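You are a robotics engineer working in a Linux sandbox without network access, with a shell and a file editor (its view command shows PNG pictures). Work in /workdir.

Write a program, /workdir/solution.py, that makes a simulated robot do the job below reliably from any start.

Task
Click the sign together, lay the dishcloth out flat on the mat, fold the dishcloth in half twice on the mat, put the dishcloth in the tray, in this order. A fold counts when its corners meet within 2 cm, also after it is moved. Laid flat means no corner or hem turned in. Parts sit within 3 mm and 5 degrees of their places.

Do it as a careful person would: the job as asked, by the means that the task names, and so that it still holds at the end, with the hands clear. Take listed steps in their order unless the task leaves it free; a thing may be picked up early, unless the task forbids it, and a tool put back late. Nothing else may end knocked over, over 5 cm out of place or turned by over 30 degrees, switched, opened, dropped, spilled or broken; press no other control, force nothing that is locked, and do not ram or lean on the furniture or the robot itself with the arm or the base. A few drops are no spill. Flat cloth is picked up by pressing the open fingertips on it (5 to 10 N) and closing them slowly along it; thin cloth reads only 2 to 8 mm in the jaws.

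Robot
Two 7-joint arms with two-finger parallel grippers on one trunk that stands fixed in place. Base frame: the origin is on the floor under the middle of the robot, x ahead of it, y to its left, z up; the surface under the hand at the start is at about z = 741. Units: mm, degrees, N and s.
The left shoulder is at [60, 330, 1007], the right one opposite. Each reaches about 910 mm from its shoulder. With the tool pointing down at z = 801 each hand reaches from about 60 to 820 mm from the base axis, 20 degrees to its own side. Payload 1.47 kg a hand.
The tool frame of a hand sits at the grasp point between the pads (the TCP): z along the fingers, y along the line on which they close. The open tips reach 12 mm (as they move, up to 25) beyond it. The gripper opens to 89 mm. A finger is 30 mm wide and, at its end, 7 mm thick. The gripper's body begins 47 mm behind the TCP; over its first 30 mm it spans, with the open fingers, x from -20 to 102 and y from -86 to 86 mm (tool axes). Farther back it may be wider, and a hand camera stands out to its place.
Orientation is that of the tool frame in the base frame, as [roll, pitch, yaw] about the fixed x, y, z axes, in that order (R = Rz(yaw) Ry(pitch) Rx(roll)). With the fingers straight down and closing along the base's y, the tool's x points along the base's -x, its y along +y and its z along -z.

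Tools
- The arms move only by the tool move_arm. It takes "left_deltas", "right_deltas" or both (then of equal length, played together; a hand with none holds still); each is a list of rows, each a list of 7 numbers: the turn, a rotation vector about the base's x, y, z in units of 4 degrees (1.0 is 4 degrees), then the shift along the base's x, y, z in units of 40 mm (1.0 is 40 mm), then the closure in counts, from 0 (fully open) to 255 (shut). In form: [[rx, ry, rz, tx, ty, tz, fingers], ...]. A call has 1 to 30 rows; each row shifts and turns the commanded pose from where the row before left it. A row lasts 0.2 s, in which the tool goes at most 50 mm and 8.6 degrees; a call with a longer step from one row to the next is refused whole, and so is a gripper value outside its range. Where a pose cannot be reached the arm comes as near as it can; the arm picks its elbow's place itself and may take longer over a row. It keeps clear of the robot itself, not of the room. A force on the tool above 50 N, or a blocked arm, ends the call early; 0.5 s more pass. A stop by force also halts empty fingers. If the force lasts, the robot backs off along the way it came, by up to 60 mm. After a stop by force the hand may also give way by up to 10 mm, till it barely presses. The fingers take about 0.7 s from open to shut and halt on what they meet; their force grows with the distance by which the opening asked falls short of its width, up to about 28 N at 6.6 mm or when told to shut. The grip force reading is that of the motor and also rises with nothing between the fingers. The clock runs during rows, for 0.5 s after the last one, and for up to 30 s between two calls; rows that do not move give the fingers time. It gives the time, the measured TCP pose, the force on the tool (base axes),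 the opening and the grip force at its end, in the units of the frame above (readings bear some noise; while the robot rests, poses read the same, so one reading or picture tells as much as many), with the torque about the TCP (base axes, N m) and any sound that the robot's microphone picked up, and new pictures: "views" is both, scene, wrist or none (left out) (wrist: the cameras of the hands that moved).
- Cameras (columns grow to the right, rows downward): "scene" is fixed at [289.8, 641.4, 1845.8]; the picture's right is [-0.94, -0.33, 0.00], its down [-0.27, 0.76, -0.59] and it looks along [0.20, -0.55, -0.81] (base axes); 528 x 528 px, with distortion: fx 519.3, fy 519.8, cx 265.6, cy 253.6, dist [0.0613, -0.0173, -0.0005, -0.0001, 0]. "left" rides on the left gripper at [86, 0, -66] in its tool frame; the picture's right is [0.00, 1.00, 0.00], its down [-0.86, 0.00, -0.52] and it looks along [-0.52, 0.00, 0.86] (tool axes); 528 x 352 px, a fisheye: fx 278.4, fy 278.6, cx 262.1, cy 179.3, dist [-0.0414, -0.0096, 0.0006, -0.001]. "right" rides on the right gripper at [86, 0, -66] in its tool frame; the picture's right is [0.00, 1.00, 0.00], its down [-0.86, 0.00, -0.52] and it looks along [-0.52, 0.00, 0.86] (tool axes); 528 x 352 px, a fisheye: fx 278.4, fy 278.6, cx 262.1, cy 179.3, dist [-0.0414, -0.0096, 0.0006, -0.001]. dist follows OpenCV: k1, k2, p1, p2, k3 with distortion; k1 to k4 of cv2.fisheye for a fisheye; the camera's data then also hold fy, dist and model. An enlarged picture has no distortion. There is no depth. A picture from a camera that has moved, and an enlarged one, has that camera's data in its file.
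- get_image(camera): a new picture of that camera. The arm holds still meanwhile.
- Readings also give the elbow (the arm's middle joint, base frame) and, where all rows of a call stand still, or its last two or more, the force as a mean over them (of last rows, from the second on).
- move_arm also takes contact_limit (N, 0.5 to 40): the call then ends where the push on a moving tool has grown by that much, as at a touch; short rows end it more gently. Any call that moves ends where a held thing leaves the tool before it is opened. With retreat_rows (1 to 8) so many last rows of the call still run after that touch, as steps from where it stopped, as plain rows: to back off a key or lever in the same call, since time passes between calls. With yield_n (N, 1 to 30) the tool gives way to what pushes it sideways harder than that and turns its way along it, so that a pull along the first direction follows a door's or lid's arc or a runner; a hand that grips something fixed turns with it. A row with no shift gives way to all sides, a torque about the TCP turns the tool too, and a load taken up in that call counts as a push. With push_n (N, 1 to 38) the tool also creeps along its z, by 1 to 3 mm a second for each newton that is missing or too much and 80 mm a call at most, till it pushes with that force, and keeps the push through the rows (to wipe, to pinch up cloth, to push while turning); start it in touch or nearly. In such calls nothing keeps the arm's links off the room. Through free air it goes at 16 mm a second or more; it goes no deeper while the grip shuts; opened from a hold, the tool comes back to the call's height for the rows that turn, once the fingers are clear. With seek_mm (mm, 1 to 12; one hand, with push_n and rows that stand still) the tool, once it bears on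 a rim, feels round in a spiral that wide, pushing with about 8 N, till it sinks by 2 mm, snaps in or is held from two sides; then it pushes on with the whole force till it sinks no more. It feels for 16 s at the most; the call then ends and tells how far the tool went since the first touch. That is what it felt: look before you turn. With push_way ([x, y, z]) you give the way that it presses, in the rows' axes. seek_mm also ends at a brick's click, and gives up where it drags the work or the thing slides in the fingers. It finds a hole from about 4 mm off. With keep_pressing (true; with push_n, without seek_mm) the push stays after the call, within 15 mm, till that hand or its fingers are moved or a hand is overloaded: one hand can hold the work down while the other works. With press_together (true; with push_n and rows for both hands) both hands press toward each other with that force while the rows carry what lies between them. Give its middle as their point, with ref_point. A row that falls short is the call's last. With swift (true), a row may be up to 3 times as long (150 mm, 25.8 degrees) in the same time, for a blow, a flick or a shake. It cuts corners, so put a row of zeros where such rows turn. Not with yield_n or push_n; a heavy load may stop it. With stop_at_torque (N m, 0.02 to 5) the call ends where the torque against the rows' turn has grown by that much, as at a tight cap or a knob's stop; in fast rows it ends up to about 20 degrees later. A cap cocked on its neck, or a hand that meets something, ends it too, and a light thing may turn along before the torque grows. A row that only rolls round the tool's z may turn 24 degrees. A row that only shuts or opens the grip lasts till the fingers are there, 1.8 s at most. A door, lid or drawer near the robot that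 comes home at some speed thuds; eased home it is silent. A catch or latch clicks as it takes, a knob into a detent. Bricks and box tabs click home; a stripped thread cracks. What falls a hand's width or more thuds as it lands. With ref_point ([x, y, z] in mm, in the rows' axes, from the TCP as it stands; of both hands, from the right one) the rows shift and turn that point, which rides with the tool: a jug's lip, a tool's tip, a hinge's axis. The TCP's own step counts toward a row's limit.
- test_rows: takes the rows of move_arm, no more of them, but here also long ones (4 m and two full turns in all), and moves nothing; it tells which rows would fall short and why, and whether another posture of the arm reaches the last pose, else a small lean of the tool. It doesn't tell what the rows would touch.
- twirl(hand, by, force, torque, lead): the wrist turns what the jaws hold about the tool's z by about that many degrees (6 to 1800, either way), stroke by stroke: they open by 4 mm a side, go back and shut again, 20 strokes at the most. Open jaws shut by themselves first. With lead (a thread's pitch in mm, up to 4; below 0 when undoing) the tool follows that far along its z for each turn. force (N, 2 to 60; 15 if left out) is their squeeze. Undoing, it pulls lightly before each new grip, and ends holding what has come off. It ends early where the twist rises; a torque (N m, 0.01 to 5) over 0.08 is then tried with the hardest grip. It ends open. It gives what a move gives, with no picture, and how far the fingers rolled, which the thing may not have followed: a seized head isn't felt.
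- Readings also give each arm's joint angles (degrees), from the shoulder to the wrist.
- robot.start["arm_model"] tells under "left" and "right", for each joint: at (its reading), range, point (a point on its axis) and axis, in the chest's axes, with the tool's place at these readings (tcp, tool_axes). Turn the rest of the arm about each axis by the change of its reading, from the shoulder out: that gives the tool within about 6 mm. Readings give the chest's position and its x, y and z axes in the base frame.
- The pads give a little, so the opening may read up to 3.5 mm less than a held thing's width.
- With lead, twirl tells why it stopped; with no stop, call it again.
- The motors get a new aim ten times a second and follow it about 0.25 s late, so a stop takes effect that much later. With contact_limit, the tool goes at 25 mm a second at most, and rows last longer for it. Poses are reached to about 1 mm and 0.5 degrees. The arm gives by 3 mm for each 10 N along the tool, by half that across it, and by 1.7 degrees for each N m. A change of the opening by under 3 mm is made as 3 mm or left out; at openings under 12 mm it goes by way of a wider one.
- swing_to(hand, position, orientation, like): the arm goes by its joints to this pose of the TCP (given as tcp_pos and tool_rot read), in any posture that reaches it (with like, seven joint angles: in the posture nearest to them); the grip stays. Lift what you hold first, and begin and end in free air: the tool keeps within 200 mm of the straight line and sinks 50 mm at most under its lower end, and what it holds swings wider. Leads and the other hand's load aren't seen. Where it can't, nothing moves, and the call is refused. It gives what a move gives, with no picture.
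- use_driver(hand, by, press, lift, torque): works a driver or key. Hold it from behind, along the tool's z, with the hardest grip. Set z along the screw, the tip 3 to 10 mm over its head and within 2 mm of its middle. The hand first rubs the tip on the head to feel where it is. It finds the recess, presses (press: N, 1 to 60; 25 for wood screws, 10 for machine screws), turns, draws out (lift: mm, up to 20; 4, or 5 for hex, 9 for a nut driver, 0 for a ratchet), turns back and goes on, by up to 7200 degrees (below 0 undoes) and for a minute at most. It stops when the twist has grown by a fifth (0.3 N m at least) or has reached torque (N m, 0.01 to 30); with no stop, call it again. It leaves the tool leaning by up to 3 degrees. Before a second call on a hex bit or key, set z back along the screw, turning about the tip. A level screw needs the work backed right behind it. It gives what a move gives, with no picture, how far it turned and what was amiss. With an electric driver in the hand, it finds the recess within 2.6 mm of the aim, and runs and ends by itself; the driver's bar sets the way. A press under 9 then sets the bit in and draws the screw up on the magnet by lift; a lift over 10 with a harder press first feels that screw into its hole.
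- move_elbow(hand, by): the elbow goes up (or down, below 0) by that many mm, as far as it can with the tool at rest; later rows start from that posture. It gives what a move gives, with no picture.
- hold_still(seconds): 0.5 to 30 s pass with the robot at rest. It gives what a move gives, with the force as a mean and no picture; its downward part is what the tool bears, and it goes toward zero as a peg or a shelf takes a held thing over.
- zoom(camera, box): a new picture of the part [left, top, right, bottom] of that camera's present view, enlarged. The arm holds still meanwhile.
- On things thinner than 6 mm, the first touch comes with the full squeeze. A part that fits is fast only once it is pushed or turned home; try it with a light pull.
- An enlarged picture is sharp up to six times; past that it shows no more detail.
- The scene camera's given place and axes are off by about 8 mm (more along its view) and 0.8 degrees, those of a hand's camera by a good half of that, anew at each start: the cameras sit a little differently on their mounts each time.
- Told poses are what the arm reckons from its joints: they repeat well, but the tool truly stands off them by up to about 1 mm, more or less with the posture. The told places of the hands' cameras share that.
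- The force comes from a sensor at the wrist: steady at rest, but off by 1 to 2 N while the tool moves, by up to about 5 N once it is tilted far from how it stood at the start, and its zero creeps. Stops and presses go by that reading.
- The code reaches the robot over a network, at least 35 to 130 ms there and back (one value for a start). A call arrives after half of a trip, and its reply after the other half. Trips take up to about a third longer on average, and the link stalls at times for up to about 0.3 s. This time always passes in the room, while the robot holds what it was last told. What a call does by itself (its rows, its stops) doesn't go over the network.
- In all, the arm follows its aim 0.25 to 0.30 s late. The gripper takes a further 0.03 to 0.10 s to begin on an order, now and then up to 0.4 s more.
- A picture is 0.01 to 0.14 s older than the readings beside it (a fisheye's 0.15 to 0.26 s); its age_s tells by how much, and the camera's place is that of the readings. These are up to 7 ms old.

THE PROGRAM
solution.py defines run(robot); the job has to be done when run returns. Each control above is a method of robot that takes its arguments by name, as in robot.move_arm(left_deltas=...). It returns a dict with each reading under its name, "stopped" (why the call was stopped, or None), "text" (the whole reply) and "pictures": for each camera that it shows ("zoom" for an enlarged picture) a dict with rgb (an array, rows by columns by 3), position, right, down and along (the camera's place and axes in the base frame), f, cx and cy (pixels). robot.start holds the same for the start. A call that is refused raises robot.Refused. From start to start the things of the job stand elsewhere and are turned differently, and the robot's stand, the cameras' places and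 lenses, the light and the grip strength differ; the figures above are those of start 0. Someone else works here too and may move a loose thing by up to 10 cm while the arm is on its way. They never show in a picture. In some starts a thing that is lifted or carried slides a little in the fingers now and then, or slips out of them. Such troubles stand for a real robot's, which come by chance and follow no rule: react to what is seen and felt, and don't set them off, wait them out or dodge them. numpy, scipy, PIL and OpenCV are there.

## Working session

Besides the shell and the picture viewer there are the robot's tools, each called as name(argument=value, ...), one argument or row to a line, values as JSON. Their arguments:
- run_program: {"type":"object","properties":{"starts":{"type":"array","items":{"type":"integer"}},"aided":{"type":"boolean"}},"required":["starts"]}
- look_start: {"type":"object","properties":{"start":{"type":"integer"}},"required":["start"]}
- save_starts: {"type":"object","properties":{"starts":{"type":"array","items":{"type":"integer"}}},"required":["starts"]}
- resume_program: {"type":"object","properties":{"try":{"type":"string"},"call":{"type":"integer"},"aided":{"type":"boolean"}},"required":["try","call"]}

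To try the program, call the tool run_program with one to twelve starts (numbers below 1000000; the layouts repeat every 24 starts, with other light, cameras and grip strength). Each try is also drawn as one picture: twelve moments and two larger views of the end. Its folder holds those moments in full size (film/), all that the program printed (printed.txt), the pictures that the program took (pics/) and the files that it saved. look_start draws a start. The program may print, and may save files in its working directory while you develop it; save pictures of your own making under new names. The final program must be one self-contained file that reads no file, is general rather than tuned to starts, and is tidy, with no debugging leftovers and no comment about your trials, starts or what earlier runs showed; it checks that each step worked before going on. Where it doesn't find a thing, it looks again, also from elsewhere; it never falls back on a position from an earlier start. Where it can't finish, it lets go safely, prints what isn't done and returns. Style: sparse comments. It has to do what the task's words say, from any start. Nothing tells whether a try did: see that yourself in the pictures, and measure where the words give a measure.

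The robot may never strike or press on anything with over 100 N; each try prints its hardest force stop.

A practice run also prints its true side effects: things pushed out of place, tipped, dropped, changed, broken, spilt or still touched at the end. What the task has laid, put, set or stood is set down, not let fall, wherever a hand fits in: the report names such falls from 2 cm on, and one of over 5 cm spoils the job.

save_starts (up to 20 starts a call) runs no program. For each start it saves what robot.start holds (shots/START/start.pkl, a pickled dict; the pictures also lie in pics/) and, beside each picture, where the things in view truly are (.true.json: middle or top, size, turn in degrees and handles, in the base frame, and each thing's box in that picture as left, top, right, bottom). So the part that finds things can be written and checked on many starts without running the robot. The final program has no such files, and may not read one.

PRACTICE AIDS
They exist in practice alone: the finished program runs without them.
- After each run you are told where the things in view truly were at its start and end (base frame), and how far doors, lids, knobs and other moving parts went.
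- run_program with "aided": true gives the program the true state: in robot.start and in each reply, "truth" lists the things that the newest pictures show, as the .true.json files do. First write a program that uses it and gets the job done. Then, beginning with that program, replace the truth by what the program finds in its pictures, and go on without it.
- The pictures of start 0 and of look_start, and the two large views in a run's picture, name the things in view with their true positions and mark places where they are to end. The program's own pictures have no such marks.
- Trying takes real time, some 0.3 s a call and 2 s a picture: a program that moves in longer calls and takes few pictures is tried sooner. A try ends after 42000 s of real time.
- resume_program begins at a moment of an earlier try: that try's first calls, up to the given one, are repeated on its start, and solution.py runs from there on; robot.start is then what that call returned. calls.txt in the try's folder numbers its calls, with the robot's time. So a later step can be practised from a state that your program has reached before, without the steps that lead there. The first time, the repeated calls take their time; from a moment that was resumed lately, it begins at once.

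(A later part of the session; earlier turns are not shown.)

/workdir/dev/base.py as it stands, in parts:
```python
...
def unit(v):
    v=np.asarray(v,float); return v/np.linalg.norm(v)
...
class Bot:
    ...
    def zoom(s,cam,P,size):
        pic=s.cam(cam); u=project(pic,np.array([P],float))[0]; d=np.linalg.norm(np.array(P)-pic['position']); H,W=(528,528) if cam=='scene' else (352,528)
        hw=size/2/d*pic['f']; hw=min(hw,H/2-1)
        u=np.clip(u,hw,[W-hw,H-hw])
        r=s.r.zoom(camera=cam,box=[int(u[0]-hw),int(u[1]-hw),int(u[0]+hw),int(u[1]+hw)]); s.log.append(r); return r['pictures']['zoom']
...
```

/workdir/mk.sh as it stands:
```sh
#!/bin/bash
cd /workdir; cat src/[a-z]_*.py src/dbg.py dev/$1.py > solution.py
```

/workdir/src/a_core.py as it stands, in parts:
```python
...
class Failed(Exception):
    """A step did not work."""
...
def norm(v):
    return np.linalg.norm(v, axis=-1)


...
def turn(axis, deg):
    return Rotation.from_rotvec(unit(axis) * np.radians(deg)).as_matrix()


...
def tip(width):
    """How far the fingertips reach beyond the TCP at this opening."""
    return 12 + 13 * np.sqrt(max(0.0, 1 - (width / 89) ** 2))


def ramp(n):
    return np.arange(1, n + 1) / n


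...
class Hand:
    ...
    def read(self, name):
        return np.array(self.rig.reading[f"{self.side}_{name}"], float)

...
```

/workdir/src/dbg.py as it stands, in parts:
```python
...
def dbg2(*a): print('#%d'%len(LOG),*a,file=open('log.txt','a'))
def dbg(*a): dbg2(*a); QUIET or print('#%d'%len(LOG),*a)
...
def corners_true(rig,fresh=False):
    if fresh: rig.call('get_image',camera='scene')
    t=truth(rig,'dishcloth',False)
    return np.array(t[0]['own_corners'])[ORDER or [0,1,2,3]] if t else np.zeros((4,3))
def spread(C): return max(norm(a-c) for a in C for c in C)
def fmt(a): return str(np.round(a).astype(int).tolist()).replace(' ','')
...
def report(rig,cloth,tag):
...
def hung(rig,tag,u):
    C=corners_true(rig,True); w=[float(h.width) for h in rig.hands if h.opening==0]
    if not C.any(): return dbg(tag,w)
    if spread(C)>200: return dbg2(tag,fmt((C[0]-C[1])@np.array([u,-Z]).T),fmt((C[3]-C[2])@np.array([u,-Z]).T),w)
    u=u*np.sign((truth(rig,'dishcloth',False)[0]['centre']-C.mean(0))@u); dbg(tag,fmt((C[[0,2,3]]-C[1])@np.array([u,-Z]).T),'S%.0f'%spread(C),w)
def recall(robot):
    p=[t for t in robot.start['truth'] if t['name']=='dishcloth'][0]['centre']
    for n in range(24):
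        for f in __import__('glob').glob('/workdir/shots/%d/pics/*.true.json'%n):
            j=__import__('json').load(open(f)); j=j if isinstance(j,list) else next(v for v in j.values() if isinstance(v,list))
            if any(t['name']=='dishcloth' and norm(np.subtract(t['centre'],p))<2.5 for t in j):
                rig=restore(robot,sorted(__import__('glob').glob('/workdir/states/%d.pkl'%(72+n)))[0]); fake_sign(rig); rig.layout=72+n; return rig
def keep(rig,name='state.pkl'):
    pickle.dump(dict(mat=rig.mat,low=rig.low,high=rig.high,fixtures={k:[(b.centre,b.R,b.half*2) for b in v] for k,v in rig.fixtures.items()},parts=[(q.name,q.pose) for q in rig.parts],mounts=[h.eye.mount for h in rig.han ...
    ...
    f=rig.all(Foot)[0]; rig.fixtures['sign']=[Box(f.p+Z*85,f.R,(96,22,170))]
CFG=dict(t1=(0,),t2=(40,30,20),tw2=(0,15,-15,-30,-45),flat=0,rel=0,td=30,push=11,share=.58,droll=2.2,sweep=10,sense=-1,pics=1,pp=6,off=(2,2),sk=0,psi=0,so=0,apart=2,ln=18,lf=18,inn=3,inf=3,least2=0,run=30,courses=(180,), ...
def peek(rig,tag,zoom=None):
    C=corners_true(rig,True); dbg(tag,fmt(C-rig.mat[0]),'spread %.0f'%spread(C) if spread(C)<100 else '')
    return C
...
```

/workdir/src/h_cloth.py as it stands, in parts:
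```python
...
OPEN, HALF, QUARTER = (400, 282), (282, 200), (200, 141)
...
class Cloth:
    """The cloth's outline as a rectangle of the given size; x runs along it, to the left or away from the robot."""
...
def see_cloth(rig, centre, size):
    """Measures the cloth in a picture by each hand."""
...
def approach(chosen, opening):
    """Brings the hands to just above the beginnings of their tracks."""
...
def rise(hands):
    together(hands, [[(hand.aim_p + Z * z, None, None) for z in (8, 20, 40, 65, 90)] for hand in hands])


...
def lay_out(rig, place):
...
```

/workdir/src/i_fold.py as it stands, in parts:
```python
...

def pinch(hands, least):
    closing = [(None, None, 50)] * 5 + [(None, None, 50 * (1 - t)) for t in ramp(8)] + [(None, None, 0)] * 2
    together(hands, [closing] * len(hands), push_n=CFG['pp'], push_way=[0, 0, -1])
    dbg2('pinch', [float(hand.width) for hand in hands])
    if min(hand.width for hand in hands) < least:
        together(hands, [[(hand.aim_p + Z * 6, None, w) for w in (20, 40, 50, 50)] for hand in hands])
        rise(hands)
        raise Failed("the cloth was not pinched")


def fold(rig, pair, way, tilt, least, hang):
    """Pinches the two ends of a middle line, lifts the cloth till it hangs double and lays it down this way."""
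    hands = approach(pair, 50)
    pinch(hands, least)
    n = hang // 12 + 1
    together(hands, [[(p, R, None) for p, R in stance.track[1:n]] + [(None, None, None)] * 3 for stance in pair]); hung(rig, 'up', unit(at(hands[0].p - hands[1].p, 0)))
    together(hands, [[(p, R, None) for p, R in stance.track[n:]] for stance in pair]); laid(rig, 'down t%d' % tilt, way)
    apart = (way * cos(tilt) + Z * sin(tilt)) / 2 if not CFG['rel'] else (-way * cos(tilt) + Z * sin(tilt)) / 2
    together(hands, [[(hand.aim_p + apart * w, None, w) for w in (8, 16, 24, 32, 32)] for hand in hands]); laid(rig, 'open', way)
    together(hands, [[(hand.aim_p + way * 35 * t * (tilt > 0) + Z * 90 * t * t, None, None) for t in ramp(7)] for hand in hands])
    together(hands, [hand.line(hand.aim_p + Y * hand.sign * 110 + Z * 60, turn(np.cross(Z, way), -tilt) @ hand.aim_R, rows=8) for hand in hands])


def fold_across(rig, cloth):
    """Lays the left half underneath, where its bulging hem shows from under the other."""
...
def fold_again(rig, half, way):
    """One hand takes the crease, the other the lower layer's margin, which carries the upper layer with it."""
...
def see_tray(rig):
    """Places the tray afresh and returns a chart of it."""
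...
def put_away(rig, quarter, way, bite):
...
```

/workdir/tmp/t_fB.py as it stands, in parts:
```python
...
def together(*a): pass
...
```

```bash
cd /workdir; cat > dev/e67.py <<'P'
def run(robot):
    global QUIET,CAP; QUIET=True; c=CFG
    rig=recall(robot); keep(rig); line=[l for l in open('/workdir/dev/cfgs.txt') if l.startswith('%d '%rig.layout)][0][3:].strip(); print('CFG',line)
    c.update(eval('dict(%s)'%line))
    try:
        cloth=lay_out(rig,rig.mat[0]+Y*350); dbg('flat'); QUIET=False
        place,way=fold_across(rig,cloth)
        half=see_cloth(rig,place,HALF); report(rig,half,'strip')
        place,way=fold_again(rig,half,way)
        q=see_cloth(rig,place,QUARTER); report(rig,q,'quarter'); rig.right.eye.zoom(q.p,300)
        if spread(corners_true(rig))>40 or not c.get('tray'): return
        QUIET=True; put_away(rig,q,way,c['td']); QUIET=False
        laid=Cloth(see_tray(rig),QUARTER); report(rig,laid,'tray'); rig.right.eye.zoom(laid.p,300)
    except (Failed,Hopeless) as why: print('FAILED',why); peek(rig,'end')
P
cat > dev/cfgs.txt <<'P'
72 rel=0
73 rel=0,t1=(35,20)
74 rel=1
75 rel=0,off=(2,-2)
76 rel=1,off=(2,-2)
77 t2=(0,)
78 rel=1,t1=(35,20)
79 rel=0,flat=30
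80 rel=1,flat=30,t1=(35,20)
81 rel=0,off=(0,0)
82 t2=(0,),flat=30
83 rel=0,t2=(50,40,30),t1=(35,20),flat=30
P
./mk.sh e67; rm -rf runs/11[0-9]_start*/pics; df -h . | tail -1
```

```text
/dev/vda        252G  3.2G   78G   4% /
```

run_program(
  starts=[72,73,74,75,76,77,78,79,80,81,82,83],
  aided=true,
)

```text
start 72: the program ran to its end; ended at 195 s after 96 calls; force stops 0; side effects: none; picture: runs/122_start72/film.png
truly, at the start (base frame, mm): card frame middle [678.0, -317.0, 769.0], turned -164.0 degrees; offer card middle [693.0, 149.0, 778.0], turned -87.0 degrees; header clip middle [689.0, 272.0, 755.0], turned 82.0 degrees; sign post middle [685.0, -209.0, 749.0], turned 176.0 degrees; sign post middle [670.0, -111.0, 749.0], turned 98.0 degrees; dishcloth middle [458.0, 253.0, 739.0], its own corners [[316.0, 462.0, 741.0], [273.0, 199.0, 674.0], [592.0, 52.0, 742.0], [691.0, 315.0, 741.0]], 100% lying open; mat top [490.0, -100.0, 741.0], turned -90.0 degrees; show tray top [545.0, -543.0, 744.0], turned -80.0 degrees
truly, at the end (base frame, mm): card frame middle [678.0, -317.0, 769.0], turned -164.0 degrees; offer card middle [693.0, 149.0, 778.0], turned -87.0 degrees; header clip middle [689.0, 272.0, 755.0], turned 82.0 degrees; sign post middle [685.0, -209.0, 749.0], turned 176.0 degrees; sign post middle [761.0, -96.0, 749.0], turned -163.0 degrees; dishcloth middle [418.0, -96.0, 751.0], its own corners [[555.0, -52.0, 743.0], [543.0, -51.0, 744.0], [447.0, -28.0, 742.0], [425.0, -117.0, 742.0]], 33% lying open; mat top [490.0, -100.0, 741.0], turned -90.0 degrees; show tray top [545.0, -543.0, 744.0], turned -80.0 degrees
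CFG rel=0
#50 down t0 [-14,7] [-13,21]
#52 open [-14,6] [-13,21]
#66 strip m0.93 a0.97 yaw 90 top-bottom [-14,-6] [-13,-21]
#76 up [[-111,-26],[14,0],[-103,-26]] S170 [2.0, 2.4]
#79 down t40 [[-128,70],[-19,90],[-115,71]] S146
#81 open [[-128,69],[-19,90],[-116,70]] S145
#95 quarter m0.91 a1.04 yaw -8 [[-120,82],[-9,91],[-108,82]] SPREAD 145

start 73: the program ran to its end; ended at 158 s after 71 calls; force stops 0; side effects: show towel is still touched; picture: runs/122_start73/film.png
truly, at the start (base frame, mm): card frame middle [697.0, -111.0, 769.0], turned 155.0 degrees; offer card middle [720.0, 269.0, 778.0], turned -76.0 degrees; header clip middle [720.0, 394.0, 755.0], turned -136.0 degrees; sign post middle [685.0, 221.0, 750.0], turned -93.0 degrees; sign post middle [765.0, 160.0, 749.0], turned -97.0 degrees; dishcloth middle [477.0, 346.0, 741.0], its own corners [[274.0, 496.0, 736.0], [271.0, 214.0, 738.0], [672.0, 204.0, 741.0], [676.0, 479.0, 741.0]], 100% lying open; mat top [490.0, 0.0, 741.0], turned -90.0 degrees; show tray top [533.0, -393.0, 744.0], turned -91.0 degrees; card block middle [718.0, 269.0, 750.0], turned -76.0 degrees; tray middle [533.0, -393.0, 771.0], turned -91.0 degrees; sign foot middle [715.0, 100.0, 752.0], turned -90.0 degrees
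truly, at the end (base frame, mm): card frame middle [697.0, -111.0, 769.0], turned 155.0 degrees; offer card middle [716.0, 269.0, 778.0], turned -75.0 degrees; header clip middle [720.0, 394.0, 755.0], turned -136.0 degrees; sign post middle [651.0, 219.0, 750.0], turned -91.0 degrees; sign post middle [765.0, 160.0, 749.0], turned -97.0 degrees; dishcloth middle [444.0, -34.0, 749.0], its own corners [[539.0, -172.0, 743.0], [528.0, 103.0, 744.0], [526.0, 96.0, 742.0], [535.0, -162.0, 742.0]], 47% lying open; mat top [490.0, 0.0, 741.0], turned -90.0 degrees; show tray top [533.0, -393.0, 744.0], turned -91.0 degrees; sign foot middle [715.0, 100.0, 752.0], turned -90.0 degrees; tray middle [533.0, -393.0, 771.0], turned -91.0 degrees; card block middle [718.0, 269.0, 750.0], turned -75.0 degrees; leaflet middle [898.0, 121.0, 873.0], turned -92.0 degrees
CFG rel=0,t1=(35,20)
#44 down t35 [-4,6] [1,6]
#46 open [-4,6] [0,6]
#60 strip m0.93 a0.96 yaw 90 top-bottom [-4,-6] [0,-6]
FAILED stopped in row 3 (right hand): the held thing left the tool; the commanded pose is now the measured one
#71 end [[49,-174,2],[45,-164,1],[36,94,1],[38,101,3]]

start 74: the program ran to its end; ended at 199 s after 96 calls; force stops 0; side effects: none; picture: runs/122_start74/film.png
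truly, at the start (base frame, mm): card frame middle [746.0, -218.0, 768.0], turned 42.0 degrees; offer card middle [724.0, 163.0, 778.0], turned -62.0 degrees; header clip middle [749.0, 254.0, 755.0], turned -138.0 degrees; sign post middle [667.0, -189.0, 749.0], turned -68.0 degrees; dishcloth middle [449.0, 237.0, 739.0], its own corners [[273.0, 397.0, 711.0], [276.0, 119.0, 690.0], [634.0, 90.0, 742.0], [655.0, 361.0, 741.0]], 95% lying open; mat top [490.0, -100.0, 741.0], turned -90.0 degrees; show tray top [610.0, -449.0, 744.0], turned -94.0 degrees; card block middle [723.0, 162.0, 750.0], turned -62.0 degrees; sign foot middle [715.0, 0.0, 752.0], turned -90.0 degrees
truly, at the end (base frame, mm): card frame middle [746.0, -218.0, 768.0], turned 42.0 degrees; offer card middle [724.0, 163.0, 778.0], turned -62.0 degrees; header clip middle [749.0, 254.0, 755.0], turned -138.0 degrees; sign post middle [616.0, 197.0, 749.0], turned 124.0 degrees; sign post middle [667.0, -189.0, 749.0], turned -68.0 degrees; dishcloth middle [446.0, -99.0, 752.0], its own corners [[592.0, -61.0, 744.0], [590.0, -59.0, 744.0], [393.0, -7.0, 742.0], [462.0, -138.0, 742.0]], 31% lying open; mat top [490.0, -100.0, 741.0], turned -90.0 degrees; show tray top [610.0, -449.0, 744.0], turned -94.0 degrees
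CFG rel=1
#50 down t0 [-28,5] [-26,38]
#52 open [-27,6] [-25,39]
#66 strip m0.97 a1.03 yaw 87 top-bottom [-27,-7] [-23,-40]
#79 down t40 [-121,91] [-200,-32]
#81 open [-122,88] [-201,-32]
#95 quarter m0.97 a1.12 yaw -8 [[-118,94],[87,120],[-116,96]] SPREAD 206

start 75: the program ran to its end; ended at 179 s after 86 calls; force stops 0; side effects: none; picture: runs/122_start75/film.png
truly, at the start (base frame, mm): card frame middle [620.0, -316.0, 769.0], turned -156.0 degrees; offer card middle [679.0, 106.0, 778.0], turned -88.0 degrees; header clip middle [637.0, 122.0, 755.0], turned -90.0 degrees; sign post middle [657.0, -143.0, 749.0], turned 165.0 degrees; sign post middle [663.0, -226.0, 749.0], turned -94.0 degrees; dishcloth middle [408.0, 213.0, 740.0], its own corners [[218.0, 345.0, 702.0], [217.0, 64.0, 725.0], [614.0, 87.0, 741.0], [593.0, 368.0, 741.0]], 100% lying open; mat top [440.0, -150.0, 741.0], turned -90.0 degrees; show tray top [544.0, -545.0, 744.0], turned -101.0 degrees; card block middle [677.0, 106.0, 750.0], turned -88.0 degrees; sign foot middle [665.0, -50.0, 752.0], turned -90.0 degrees; leaflet middle [838.0, -18.0, 873.0], turned -98.0 degrees
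truly, at the end (base frame, mm): card frame middle [620.0, -316.0, 769.0], turned -156.0 degrees; offer card middle [679.0, 106.0, 778.0], turned -88.0 degrees; header clip middle [637.0, 122.0, 755.0], turned -90.0 degrees; sign post middle [657.0, -143.0, 749.0], turned 165.0 degrees; sign post middle [663.0, -226.0, 749.0], turned -94.0 degrees; dishcloth middle [401.0, -101.0, 746.0], its own corners [[514.0, -52.0, 743.0], [500.0, -42.0, 747.0], [492.0, -37.0, 745.0], [499.0, -39.0, 743.0]], 28% lying open; mat top [440.0, -150.0, 741.0], turned -90.0 degrees; show tray top [544.0, -545.0, 744.0], turned -101.0 degrees; sign foot middle [665.0, -50.0, 752.0], turned -90.0 degrees; tray middle [544.0, -545.0, 771.0], turned -101.0 degrees; card block middle [677.0, 106.0, 750.0], turned -88.0 degrees; leaflet middle [838.0, -18.0, 873.0], turned -98.0 degrees
CFG rel=0,off=(2,-2)
#50 down t0 [4,16] [5,6]
#52 open [4,16] [6,5]
#66 strip m0.92 a0.95 yaw 90 top-bottom [4,-16] [6,-5]
#76 up [[-12,-8],[7,-2],[5,-6]] S22 [3.6, 4.0]
#79 down t40 [[-17,-14],[7,1],[-2,-6]] S28
#81 open [[-16,-12],[7,2],[-1,-3]] S27
FAILED swing_to was refused: it found no way there; nothing moved
#84 end [[74,94,2],[59,107,2],[52,109,4],[60,104,6]] spread 27

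start 76: the program ran to its end; ended at 229 s after 118 calls; force stops 0; side effects: none; picture: runs/122_start76/film.png
truly, at the start (base frame, mm): card frame middle [619.0, -209.0, 769.0], turned 18.0 degrees; offer card middle [644.0, 78.0, 778.0], turned -92.0 degrees; header clip middle [706.0, 148.0, 755.0], turned 96.0 degrees; sign post middle [659.0, -328.0, 749.0], turned 115.0 degrees; sign post middle [742.0, -320.0, 749.0], turned -153.0 degrees; dishcloth middle [402.0, 270.0, 739.0], its own corners [[249.0, 472.0, 741.0], [223.0, 204.0, 671.0], [547.0, 77.0, 742.0], [631.0, 345.0, 741.0]], 100% lying open; mat top [440.0, -150.0, 741.0], turned -90.0 degrees; show tray top [490.0, -585.0, 744.0], turned -92.0 degrees
truly, at the end (base frame, mm): card frame middle [619.0, -209.0, 769.0], turned 18.0 degrees; offer card middle [644.0, 78.0, 778.0], turned -92.0 degrees; header clip middle [706.0, 148.0, 755.0], turned 96.0 degrees; sign post middle [659.0, -328.0, 749.0], turned 115.0 degrees; sign post middle [742.0, -320.0, 749.0], turned -153.0 degrees; dishcloth middle [433.0, -162.0, 749.0], its own corners [[548.0, -136.0, 743.0], [542.0, -128.0, 745.0], [527.0, -104.0, 744.0], [542.0, -143.0, 744.0]], 29% lying open; mat top [440.0, -150.0, 741.0], turned -90.0 degrees; show tray top [490.0, -585.0, 744.0], turned -92.0 degrees
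CFG rel=1,off=(2,-2)
#72 down t0 [-18,6] [-17,18]
#74 open [-18,6] [-17,19]
#88 strip m0.95 a1.01 yaw 89 top-bottom [-18,-6] [-17,-18]
#98 up [[-1,16],[28,32],[8,14]] S45 [2.0, 4.3]
#101 down t40 [[-4,10],[28,31],[5,13]] S42
#103 open [[-4,9],[26,32],[5,14]] S42
#117 quarter m0.97 a1.10 yaw -21 [[-3,9],[28,31],[5,14]] SPREAD 42

start 77: the program ran to its end; ended at 185 s after 96 calls; force stops 0; side effects: none; picture: runs/122_start77/film.png
truly, at the start (base frame, mm): card frame middle [683.0, -55.0, 768.0], turned -178.0 degrees; offer card middle [697.0, 162.0, 778.0], turned -103.0 degrees; header clip middle [634.0, 251.0, 755.0], turned 95.0 degrees; sign post middle [738.0, -223.0, 749.0], turned 125.0 degrees; sign post middle [677.0, -166.0, 749.0], turned -86.0 degrees; dishcloth middle [400.0, 307.0, 739.0], its own corners [[221.0, 406.0, 675.0], [227.0, 132.0, 738.0], [622.0, 213.0, 741.0], [561.0, 488.0, 741.0]], 100% lying open; mat top [440.0, -50.0, 741.0], turned -90.0 degrees; show tray top [524.0, -487.0, 744.0], turned -81.0 degrees; sign foot middle [665.0, 50.0, 752.0], turned -90.0 degrees; card block middle [696.0, 162.0, 750.0], turned -103.0 degrees; tray middle [524.0, -487.0, 771.0], turned -81.0 degrees
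truly, at the end (base frame, mm): card frame middle [683.0, -55.0, 768.0], turned -178.0 degrees; offer card middle [697.0, 162.0, 778.0], turned -103.0 degrees; header clip middle [634.0, 251.0, 755.0], turned 95.0 degrees; sign post middle [738.0, -223.0, 749.0], turned 125.0 degrees; sign post middle [677.0, -166.0, 749.0], turned -86.0 degrees; dishcloth middle [443.0, -67.0, 746.0], its own corners [[562.0, -36.0, 743.0], [542.0, -6.0, 745.0], [536.0, -3.0, 743.0], [546.0, -17.0, 743.0]], 28% lying open; mat top [440.0, -50.0, 741.0], turned -90.0 degrees; show tray top [524.0, -487.0, 744.0], turned -81.0 degrees
CFG t2=(0,)
#50 down t0 [0,14] [1,7]
#52 open [1,14] [2,6]
#66 strip m0.92 a0.96 yaw 89 top-bottom [0,-13] [1,-7]
#76 up [[-11,-8],[9,6],[-1,-8]] S41 [3.7, 3.1]
#79 down t0 [[-18,-18],[12,13],[5,10]] S43
#81 open [[-17,-18],[12,13],[5,11]] S43
#95 quarter m0.99 a1.07 yaw -6 [[-18,-17],[11,13],[5,11]] SPREAD 42

start 78: the program ran to its end; ended at 195 s after 93 calls; force stops 0; side effects: none; picture: runs/122_start78/film.png
truly, at the start (base frame, mm): card frame middle [730.0, -184.0, 768.0], turned 11.0 degrees; offer card middle [705.0, 273.0, 778.0], turned -88.0 degrees; header clip middle [632.0, 271.0, 755.0], turned 58.0 degrees; sign post middle [732.0, 163.0, 749.0], turned -108.0 degrees; sign post middle [698.0, 32.0, 749.0], turned -12.0 degrees; dishcloth middle [421.0, 375.0, 740.0], its own corners [[241.0, 553.0, 741.0], [213.0, 275.0, 709.0], [593.0, 205.0, 742.0], [638.0, 483.0, 741.0]], 100% lying open; mat top [440.0, 50.0, 741.0], turned -90.0 degrees; show tray top [475.0, -394.0, 744.0], turned -90.0 degrees; tray middle [475.0, -394.0, 771.0], turned -90.0 degrees; sign foot middle [665.0, 150.0,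 752.0], turned -90.0 degrees; card block middle [703.0, 273.0, 750.0], turned -88.0 degrees
truly, at the end (base frame, mm): card frame middle [730.0, -184.0, 768.0], turned 11.0 degrees; offer card middle [705.0, 273.0, 778.0], turned -88.0 degrees; header clip middle [632.0, 271.0, 755.0], turned 58.0 degrees; sign post middle [732.0, 163.0, 749.0], turned -108.0 degrees; sign post middle [698.0, 32.0, 749.0], turned -12.0 degrees; dishcloth middle [397.0, 99.0, 745.0], its own corners [[503.0, 151.0, 743.0], [492.0, 164.0, 747.0], [487.0, 168.0, 745.0], [493.0, 166.0, 742.0]], 28% lying open; mat top [440.0, 50.0, 741.0], turned -90.0 degrees; show tray top [475.0, -394.0, 744.0], turned -90.0 degrees
CFG rel=1,t1=(35,20)
#46 down t35 [1,8] [4,3]
#48 open [1,8] [3,3]
#62 strip m0.93 a0.96 yaw 90 top-bottom [1,-8] [3,-3]
#73 up [[-7,-5],[7,0],[3,-7]] S19 [7.6, 4.1]
#76 down t40 [[-11,-15],[6,1],[1,-3]] S23
#78 open [[-11,-15],[6,2],[1,-2]] S23
#92 quarter m0.93 a0.98 yaw 0 [[-10,-15],[6,2],[1,-2]] SPREAD 23

start 79: the program ran to its end; ended at 201 s after 98 calls; force stops 0; side effects: none; picture: runs/122_start79/film.png
truly, at the start (base frame, mm): card frame middle [712.0, -244.0, 768.0], turned 175.0 degrees; offer card middle [581.0, 219.0, 778.0], turned -60.0 degrees; header clip middle [592.0, 334.0, 755.0], turned -137.0 degrees; sign post middle [651.0, -147.0, 749.0], turned -98.0 degrees; sign post middle [597.0, -94.0, 749.0], turned 95.0 degrees; dishcloth middle [361.0, 337.0, 739.0], its own corners [[212.0, 542.0, 741.0], [173.0, 276.0, 679.0], [502.0, 141.0, 742.0], [592.0, 407.0, 741.0]], 100% lying open; mat top [390.0, -50.0, 741.0], turned -90.0 degrees; show tray top [499.0, -434.0, 744.0], turned -95.0 degrees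; card block middle [579.0, 218.0, 750.0], turned -60.0 degrees; sign foot middle [615.0, 50.0, 752.0], turned -90.0 degrees; leaflet middle [812.0, 90.0, 873.0], turned -90.0 degrees
truly, at the end (base frame, mm): card frame middle [712.0, -244.0, 768.0], turned 175.0 degrees; offer card middle [581.0, 219.0, 778.0], turned -60.0 degrees; header clip middle [586.0, 335.0, 755.0], turned -144.0 degrees; sign post middle [651.0, -147.0, 749.0], turned -98.0 degrees; sign post middle [597.0, -94.0, 749.0], turned 95.0 degrees; dishcloth middle [350.0, -64.0, 746.0], its own corners [[462.0, -17.0, 744.0], [450.0, -7.0, 748.0], [440.0, -1.0, 745.0], [449.0, -2.0, 743.0]], 28% lying open; mat top [390.0, -50.0, 741.0], turned -90.0 degrees; show tray top [499.0, -434.0, 744.0], turned -95.0 degrees
CFG rel=0,flat=30
#51 down t0 [2,14] [5,8]
#53 open [3,14] [6,6]
#67 strip m0.92 a0.96 yaw 90 top-bottom [3,-14] [6,-6]
#77 up [[-12,-6],[10,0],[6,-4]] S25 [3.6, 3.9]
#80 down t40 [[-14,-14],[8,1],[-2,-5]] S26
#82 open [[-14,-14],[9,1],[-1,-5]] S27
#97 quarter m0.94 a0.99 yaw -5 [[-14,-14],[9,0],[-1,-5]] SPREAD 27

start 80: the program ran to its end; ended at 225 s after 111 calls; force stops 0; side effects: none; picture: runs/122_start80/film.png
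truly, at the start (base frame, mm): card frame middle [684.0, -127.0, 768.0], turned -114.0 degrees; offer card middle [679.0, 257.0, 778.0], turned -88.0 degrees; header clip middle [702.0, 403.0, 755.0], turned 6.0 degrees; sign post middle [610.0, 261.0, 749.0], turned -27.0 degrees; sign post middle [803.0, -183.0, 749.0], turned 130.0 degrees; dishcloth middle [409.0, 314.0, 740.0], its own corners [[273.0, 526.0, 741.0], [222.0, 265.0, 677.0], [545.0, 121.0, 742.0], [633.0, 347.0, 741.0]], 97% lying open; mat top [440.0, 0.0, 741.0], turned -90.0 degrees; show tray top [522.0, -421.0, 744.0], turned -87.0 degrees; card block middle [677.0, 256.0, 750.0], turned -88.0 degrees; sign foot middle [665.0, 100.0, 752.0], turned -90.0 degrees; tray middle [522.0, -421.0, 771.0], turned -87.0 degrees
truly, at the end (base frame, mm): card frame middle [684.0, -127.0, 768.0], turned -114.0 degrees; offer card middle [679.0, 257.0, 778.0], turned -88.0 degrees; header clip middle [702.0, 403.0, 755.0], turned 6.0 degrees; sign post middle [610.0, 261.0, 749.0], turned -27.0 degrees; sign post middle [803.0, -183.0, 749.0], turned 130.0 degrees; dishcloth middle [440.0, -73.0, 745.0], its own corners [[552.0, -30.0, 744.0], [539.0, -11.0, 746.0], [529.0, -7.0, 744.0], [535.0, -7.0, 742.0]], 27% lying open; mat top [440.0, 0.0, 741.0], turned -90.0 degrees; show tray top [522.0, -421.0, 744.0], turned -87.0 degrees
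CFG rel=1,flat=30,t1=(35,20)
#67 down t35 [-1,13] [4,8]
#69 open [-1,14] [3,8]
#82 strip m0.93 a0.97 yaw 90 top-bottom [-1,-14] [3,-8]
#91 up [[-16,-10],[7,-1],[-3,-8]] S26 [3.6, 3.6]
#94 down t40 [[-18,-22],[6,0],[-4,-5]] S33
#96 open [[-18,-22],[6,0],[-4,-4]] S33
#110 quarter m0.99 a1.05 yaw -4 [[-19,-22],[6,0],[-4,-4]] SPREAD 33

start 81: the program ran to its end; ended at 247 s after 138 calls; force stops 0; side effects: none; picture: runs/122_start81/film.png
truly, at the start (base frame, mm): card frame middle [617.0, -348.0, 769.0], turned 26.0 degrees; offer card middle [626.0, 85.0, 778.0], turned -78.0 degrees; header clip middle [719.0, 137.0, 755.0], turned -104.0 degrees; sign post middle [661.0, -264.0, 749.0], turned -124.0 degrees; sign post middle [740.0, -372.0, 749.0], turned -28.0 degrees; dishcloth middle [470.0, 277.0, 741.0], its own corners [[259.0, 416.0, 741.0], [270.0, 134.0, 741.0], [672.0, 145.0, 741.0], [661.0, 426.0, 741.0]], 100% lying open; mat top [440.0, -150.0, 741.0], turned -90.0 degrees; show tray top [560.0, -562.0, 744.0], turned -90.0 degrees; card block middle [625.0, 85.0, 750.0], turned -78.0 degrees; sign foot middle [665.0, -50.0, 752.0], turned -90.0 degrees; leaflet middle [859.0, -50.0, 873.0], turned -90.0 degrees
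truly, at the end (base frame, mm): card frame middle [617.0, -348.0, 769.0], turned 26.0 degrees; offer card middle [626.0, 85.0, 778.0], turned -78.0 degrees; header clip middle [719.0, 137.0, 755.0], turned -104.0 degrees; sign post middle [661.0, -264.0, 749.0], turned -124.0 degrees; sign post middle [740.0, -372.0, 749.0], turned -28.0 degrees; dishcloth middle [446.0, -154.0, 742.0], its own corners [[311.0, -367.0, 742.0], [559.0, -319.0, 742.0], [574.0, 51.0, 742.0], [296.0, 28.0, 742.0]], 99% lying open; mat top [440.0, -150.0, 741.0], turned -90.0 degrees; show tray top [560.0, -562.0, 744.0], turned -90.0 degrees; card block middle [625.0, 85.0, 750.0], turned -78.0 degrees; sign foot middle [665.0, -50.0, 752.0], turned -90.0 degrees; tray middle [560.0, -562.0, 771.0], turned -90.0 degrees; leaflet middle [859.0, -50.0, 873.0], turned -90.0 degrees
CFG rel=0,off=(0,0)
FAILED the cloth could not be laid out on the mat

start 82: the program ran to its end; ended at 182 s after 94 calls; force stops 0; side effects: none; picture: runs/122_start82/film.png
truly, at the start (base frame, mm): card frame middle [700.0, -240.0, 768.0], turned -79.0 degrees; offer card middle [743.0, 162.0, 778.0], turned -100.0 degrees; header clip middle [721.0, 269.0, 755.0], turned -3.0 degrees; sign post middle [676.0, -98.0, 750.0], turned -20.0 degrees; sign post middle [767.0, -70.0, 749.0], turned 109.0 degrees; dishcloth middle [461.0, 312.0, 740.0], its own corners [[267.0, 431.0, 698.0], [274.0, 153.0, 736.0], [673.0, 198.0, 741.0], [637.0, 477.0, 741.0]], 100% lying open; mat top [490.0, -50.0, 741.0], turned -90.0 degrees; show tray top [592.0, -472.0, 744.0], turned -91.0 degrees; sign foot middle [715.0, 50.0, 752.0], turned -90.0 degrees
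truly, at the end (base frame, mm): card frame middle [700.0, -240.0, 768.0], turned -79.0 degrees; offer card middle [743.0, 162.0, 778.0], turned -100.0 degrees; header clip middle [721.0, 269.0, 755.0], turned -3.0 degrees; sign post middle [676.0, -98.0, 750.0], turned -20.0 degrees; sign post middle [767.0, -70.0, 749.0], turned 109.0 degrees; dishcloth middle [491.0, -131.0, 746.0], its own corners [[605.0, -96.0, 744.0], [587.0, -62.0, 750.0], [585.0, -64.0, 747.0], [589.0, -69.0, 748.0]], 28% lying open; mat top [490.0, -50.0, 741.0], turned -90.0 degrees; show tray top [592.0, -472.0, 744.0], turned -91.0 degrees
CFG t2=(0,),flat=30
#48 down t0 [-13,28] [7,0]
#50 open [-13,28] [7,0]
#64 strip m0.93 a0.97 yaw 90 top-bottom [-13,-28] [7,0]
#74 up [[-23,0],[-6,6],[-8,2]] S27 [3.6, 3.9]
#77 down t0 [[-15,-26],[4,4],[2,6]] S37
#79 open [[-16,-26],[5,5],[2,7]] S38
#93 quarter m0.99 a1.07 yaw -2 [[-17,-26],[4,5],[2,7]] SPREAD 39

start 83: the program ran to its end; ended at 199 s after 96 calls; force stops 0; side effects: none; picture: runs/122_start83/film.png
truly, at the start (base frame, mm): card frame middle [715.0, -44.0, 768.0], turned 104.0 degrees; offer card middle [625.0, 317.0, 778.0], turned -119.0 degrees; header clip middle [758.0, 407.0, 755.0], turned -20.0 degrees; sign post middle [694.0, -169.0, 749.0], turned -71.0 degrees; sign post middle [615.0, 53.0, 750.0], turned -17.0 degrees; dishcloth middle [400.0, 460.0, 739.0], its own corners [[233.0, 651.0, 740.0], [225.0, 379.0, 673.0], [556.0, 276.0, 742.0], [623.0, 549.0, 741.0]], 99% lying open; mat top [440.0, 50.0, 741.0], turned -90.0 degrees; show tray top [565.0, -367.0, 744.0], turned -94.0 degrees; card block middle [623.0, 318.0, 750.0], turned -119.0 degrees; tray middle [565.0, -367.0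, 771.0], turned -94.0 degrees; sign foot middle [665.0, 150.0, 752.0], turned -90.0 degrees
truly, at the end (base frame, mm): card frame middle [715.0, -44.0, 768.0], turned 104.0 degrees; offer card middle [625.0, 317.0, 778.0], turned -119.0 degrees; header clip middle [758.0, 407.0, 755.0], turned -20.0 degrees; sign post middle [694.0, -169.0, 749.0], turned -71.0 degrees; sign post middle [623.0, 84.0, 750.0], turned -104.0 degrees; dishcloth middle [360.0, 118.0, 753.0], its own corners [[510.0, 154.0, 743.0], [496.0, 158.0, 744.0], [392.0, 191.0, 742.0], [288.0, 80.0, 742.0]], 32% lying open; mat top [440.0, 50.0, 741.0], turned -90.0 degrees; show tray top [565.0, -367.0, 744.0], turned -94.0 degrees
CFG rel=0,t2=(50,40,30),t1=(35,20),flat=30
#46 down t35 [-24,4] [-22,38]
#48 open [-23,4] [-22,38]
#62 strip m0.96 a1.02 yaw 87 top-bottom [-23,-5] [-20,-39]
#73 up [[-119,-26],[11,-1],[-102,-22]] S188 [2.5, 2.5]
#76 down t50 [-214,94] [-107,-24]
#78 open [-214,94] [-107,-24]
#95 quarter m0.93 a1.13 yaw -10 [[-206,111],[-83,127],[-191,113]] SPREAD 234
```

```bash
cd /workdir; sed -n 36,48p runs/122_start83/calls.txt | cut -c1-260; for d in runs/122_start*; do echo "$d $(grep -E 'up \[-?[0-9]' $d/log.txt | cut -d' ' -f2-) $(grep -E 'open m' $d/log.txt | tail -1| cut -d' ' -f2-)"; done
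```

```text
36 70.5 s swing_to
37 71.7 s move_arm
38 73.9 s swing_to
39 76.3 s swing_to
40 77.9 s move_arm
41 82.1 s move_arm
42 86.7 s move_arm
43 86.8 s get_image
44 93.5 s move_arm
45 98.3 s move_arm
46 98.4 s get_image
47 100.0 s move_arm
48 100.1 s get_image
runs/122_start72 up [-15,5] [-14,6] [2.0, 2.7] open m0.93 a0.96 yaw 88 at [-4,2] warp 3 err 2
runs/122_start73 up [-9,4] [-4,1] [2.5, 2.5] open m0.95 a0.98 yaw 88 at [2,10] warp 6 err 6
runs/122_start74 up [-27,3] [-28,29] [2.1, 2.3]
up [-114,-26] [-186,-24] [6.9, 2.3] open m0.92 a0.96 yaw 90 at [-4,20] warp 3 err 5
runs/122_start75 up [-2,7] [1,0] [2.3, 2.3] open m0.94 a0.97 yaw 88 at [-2,22] warp 2 err 3
runs/122_start76 up [-17,3] [-17,11] [2.0, 2.3] open m0.93 a0.96 yaw 90 at [4,4] warp 4 err 6
runs/122_start77 up [-2,6] [-2,-1] [2.4, 2.4] open m0.95 a0.98 yaw 88 at [-2,2] warp 6 err 4
runs/122_start78 up [-3,6] [-2,-2] [2.4, 2.4] open m0.95 a0.98 yaw 88 at [-2,2] warp 5 err 4
runs/122_start79 up [-1,8] [3,0] [2.4, 2.4] open m0.93 a0.97 yaw 90 at [0,10] warp 2 err 3
runs/122_start80 up [-7,7] [0,0] [2.4, 2.4] open m0.94 a0.98 yaw 90 at [2,2] warp 5 err 5
runs/122_start81  open m0.85 a0.91 yaw 90 at [2,15] warp 22 err 26
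runs/122_start82 up [-3,6] [-1,-2] [2.4, 2.4] open m0.94 a0.98 yaw 89 at [-2,4] warp 5 err 5
runs/122_start83 up [-26,4] [-24,34] [2.5, 2.5] open m0.94 a0.97 yaw 90 at [4,0] warp 3 err 4
```

```bash
cd /workdir; python3 - <<'P'
s=open('src/i_fold.py').read()
a=s.index('def pinch('); b=s.index('def fold(rig')
s=s[:a]+'''def bear_on(hands, push, aims):
    """Presses the open fingertips down and rolls each tool till its load lies so far off the middle, along its y."""
    idle = [(hand.force, hand.torque) for hand in hands]
    tools, seen = [hand.aim_R for hand in hands], []
    for attempt in range(5):
        together(hands, [[(None, R, None)] * (5 if attempt else 8) for R in tools], push_n=push, push_way=[0, 0, -1])
        axes, misses = [np.cross(R[:, 1], Z) for R in tools], []
        for hand, (force, torque), axis, aim in zip(hands, idle, axes, aims):
            load = hand.force - force
            misses.append((1000 * (hand.torque - torque) @ axis - tip(hand.opening) * load @ hand.R[:, 1]) / max(load[2], 3) - aim)
        seen.append(misses); dbg2('level', np.round(misses), [(hand.force - f)[2].round(1) for hand, (f, _) in zip(hands, idle)])
        if np.abs(misses).max() < 4 or not CFG['level']:
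            break
        tools = [turn(axis, np.clip(miss, -35, 35) * push / CFG['gain']) @ R for axis, miss, R in zip(axes, misses, tools)]
    dbg('level', fmt(seen))


def pinch(hands, opening, least):
    together(hands, [[(None, None, None)] * 3] * len(hands))
    bear_on(hands, CFG['pp'], (0, 0)); aimed(hands)
    closing = [(None, None, opening * (1 - t)) for t in ramp(10)] + [(None, None, 0)] * 2
    together(hands, [closing] * len(hands), push_n=CFG['pp'], push_way=[0, 0, -1])
    dbg2('pinch', [float(hand.width) for hand in hands])
    if min(hand.width for hand in hands) < least:
        together(hands, [[(hand.aim_p + Z * 6, None, w) for w in (20, 40, 50, 50)] for hand in hands])
        rise(hands)
        raise Failed("the cloth was not pinched")


'''+s[b:]
s=s.replace('''    hands = approach(pair, 50)
    pinch(hands, least)''','''    opening = CFG['o1' if hang > 200 else 'o2']
    hands = approach(pair, opening)
    pinch(hands, opening, least)''')
s=s.replace("; laid(rig, 'open', way)","").replace("laid(rig, 'down t%d' % tilt, way)","hang < 200 and laid(rig, 'down t%d' % tilt, way)")
open('src/i_fold.py','w').write(s)
d=open('src/dbg.py').read()
d=d.replace("CFG=dict(","CFG=dict(o1=50,o2=50,level=1,gain=260,").replace("pp=6","pp=9")
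d=d.replace("return dbg2(tag,fmt((C[0]-C[1])@np.array([u,-Z]).T)","return dbg(tag,fmt((C[0]-C[1])@np.array([u,-Z]).T)")
d+='''def aimed(hands):
    C=corners_true(hands[0].rig,True)
    if not C.any(): return
    if norm(C[0]-C[1])>100: mids,left=[(C[2]+C[3])/2,(C[0]+C[1])/2],unit(C[1]+C[2]-C[0]-C[3]); dbg('aimed far,near',[round(float((h.p-m)@left),1) for h,m in zip(hands,mids)])
    else:
        m=(C[1]+C[2])/2; e=unit(C[2]-C[1]); hs=sorted(hands,key=lambda h:-h.p[0]); dbg('aimed hem,crease',[round(float((h.p-m)@e),1) for h in hs],'in %.0f'%((m-hs[0].p-hs[0].R[:,2]*22)@np.cross(e,Z)))
'''
open('src/dbg.py','w').write(d)
P
cat > dev/cfgs.txt <<'P'
72 o1=64,o2=60
73 o1=50,o2=50
74 o1=64,o2=50
75 o1=64,o2=60,off=(-2,-2)
76 o1=50,o2=50
77 o1=64,o2=60,off=(0,-4)
78 o1=64,o2=42,off=(0,0)
79 o1=72,o2=50,off=(-2,-6)
80 o1=56,o2=56,off=(0,0)
81 o1=64,o2=60
82 o1=64,o2=50,off=(-4,-4)
83 o1=50,o2=50
P
./mk.sh e67
```

```text
(no output)
```

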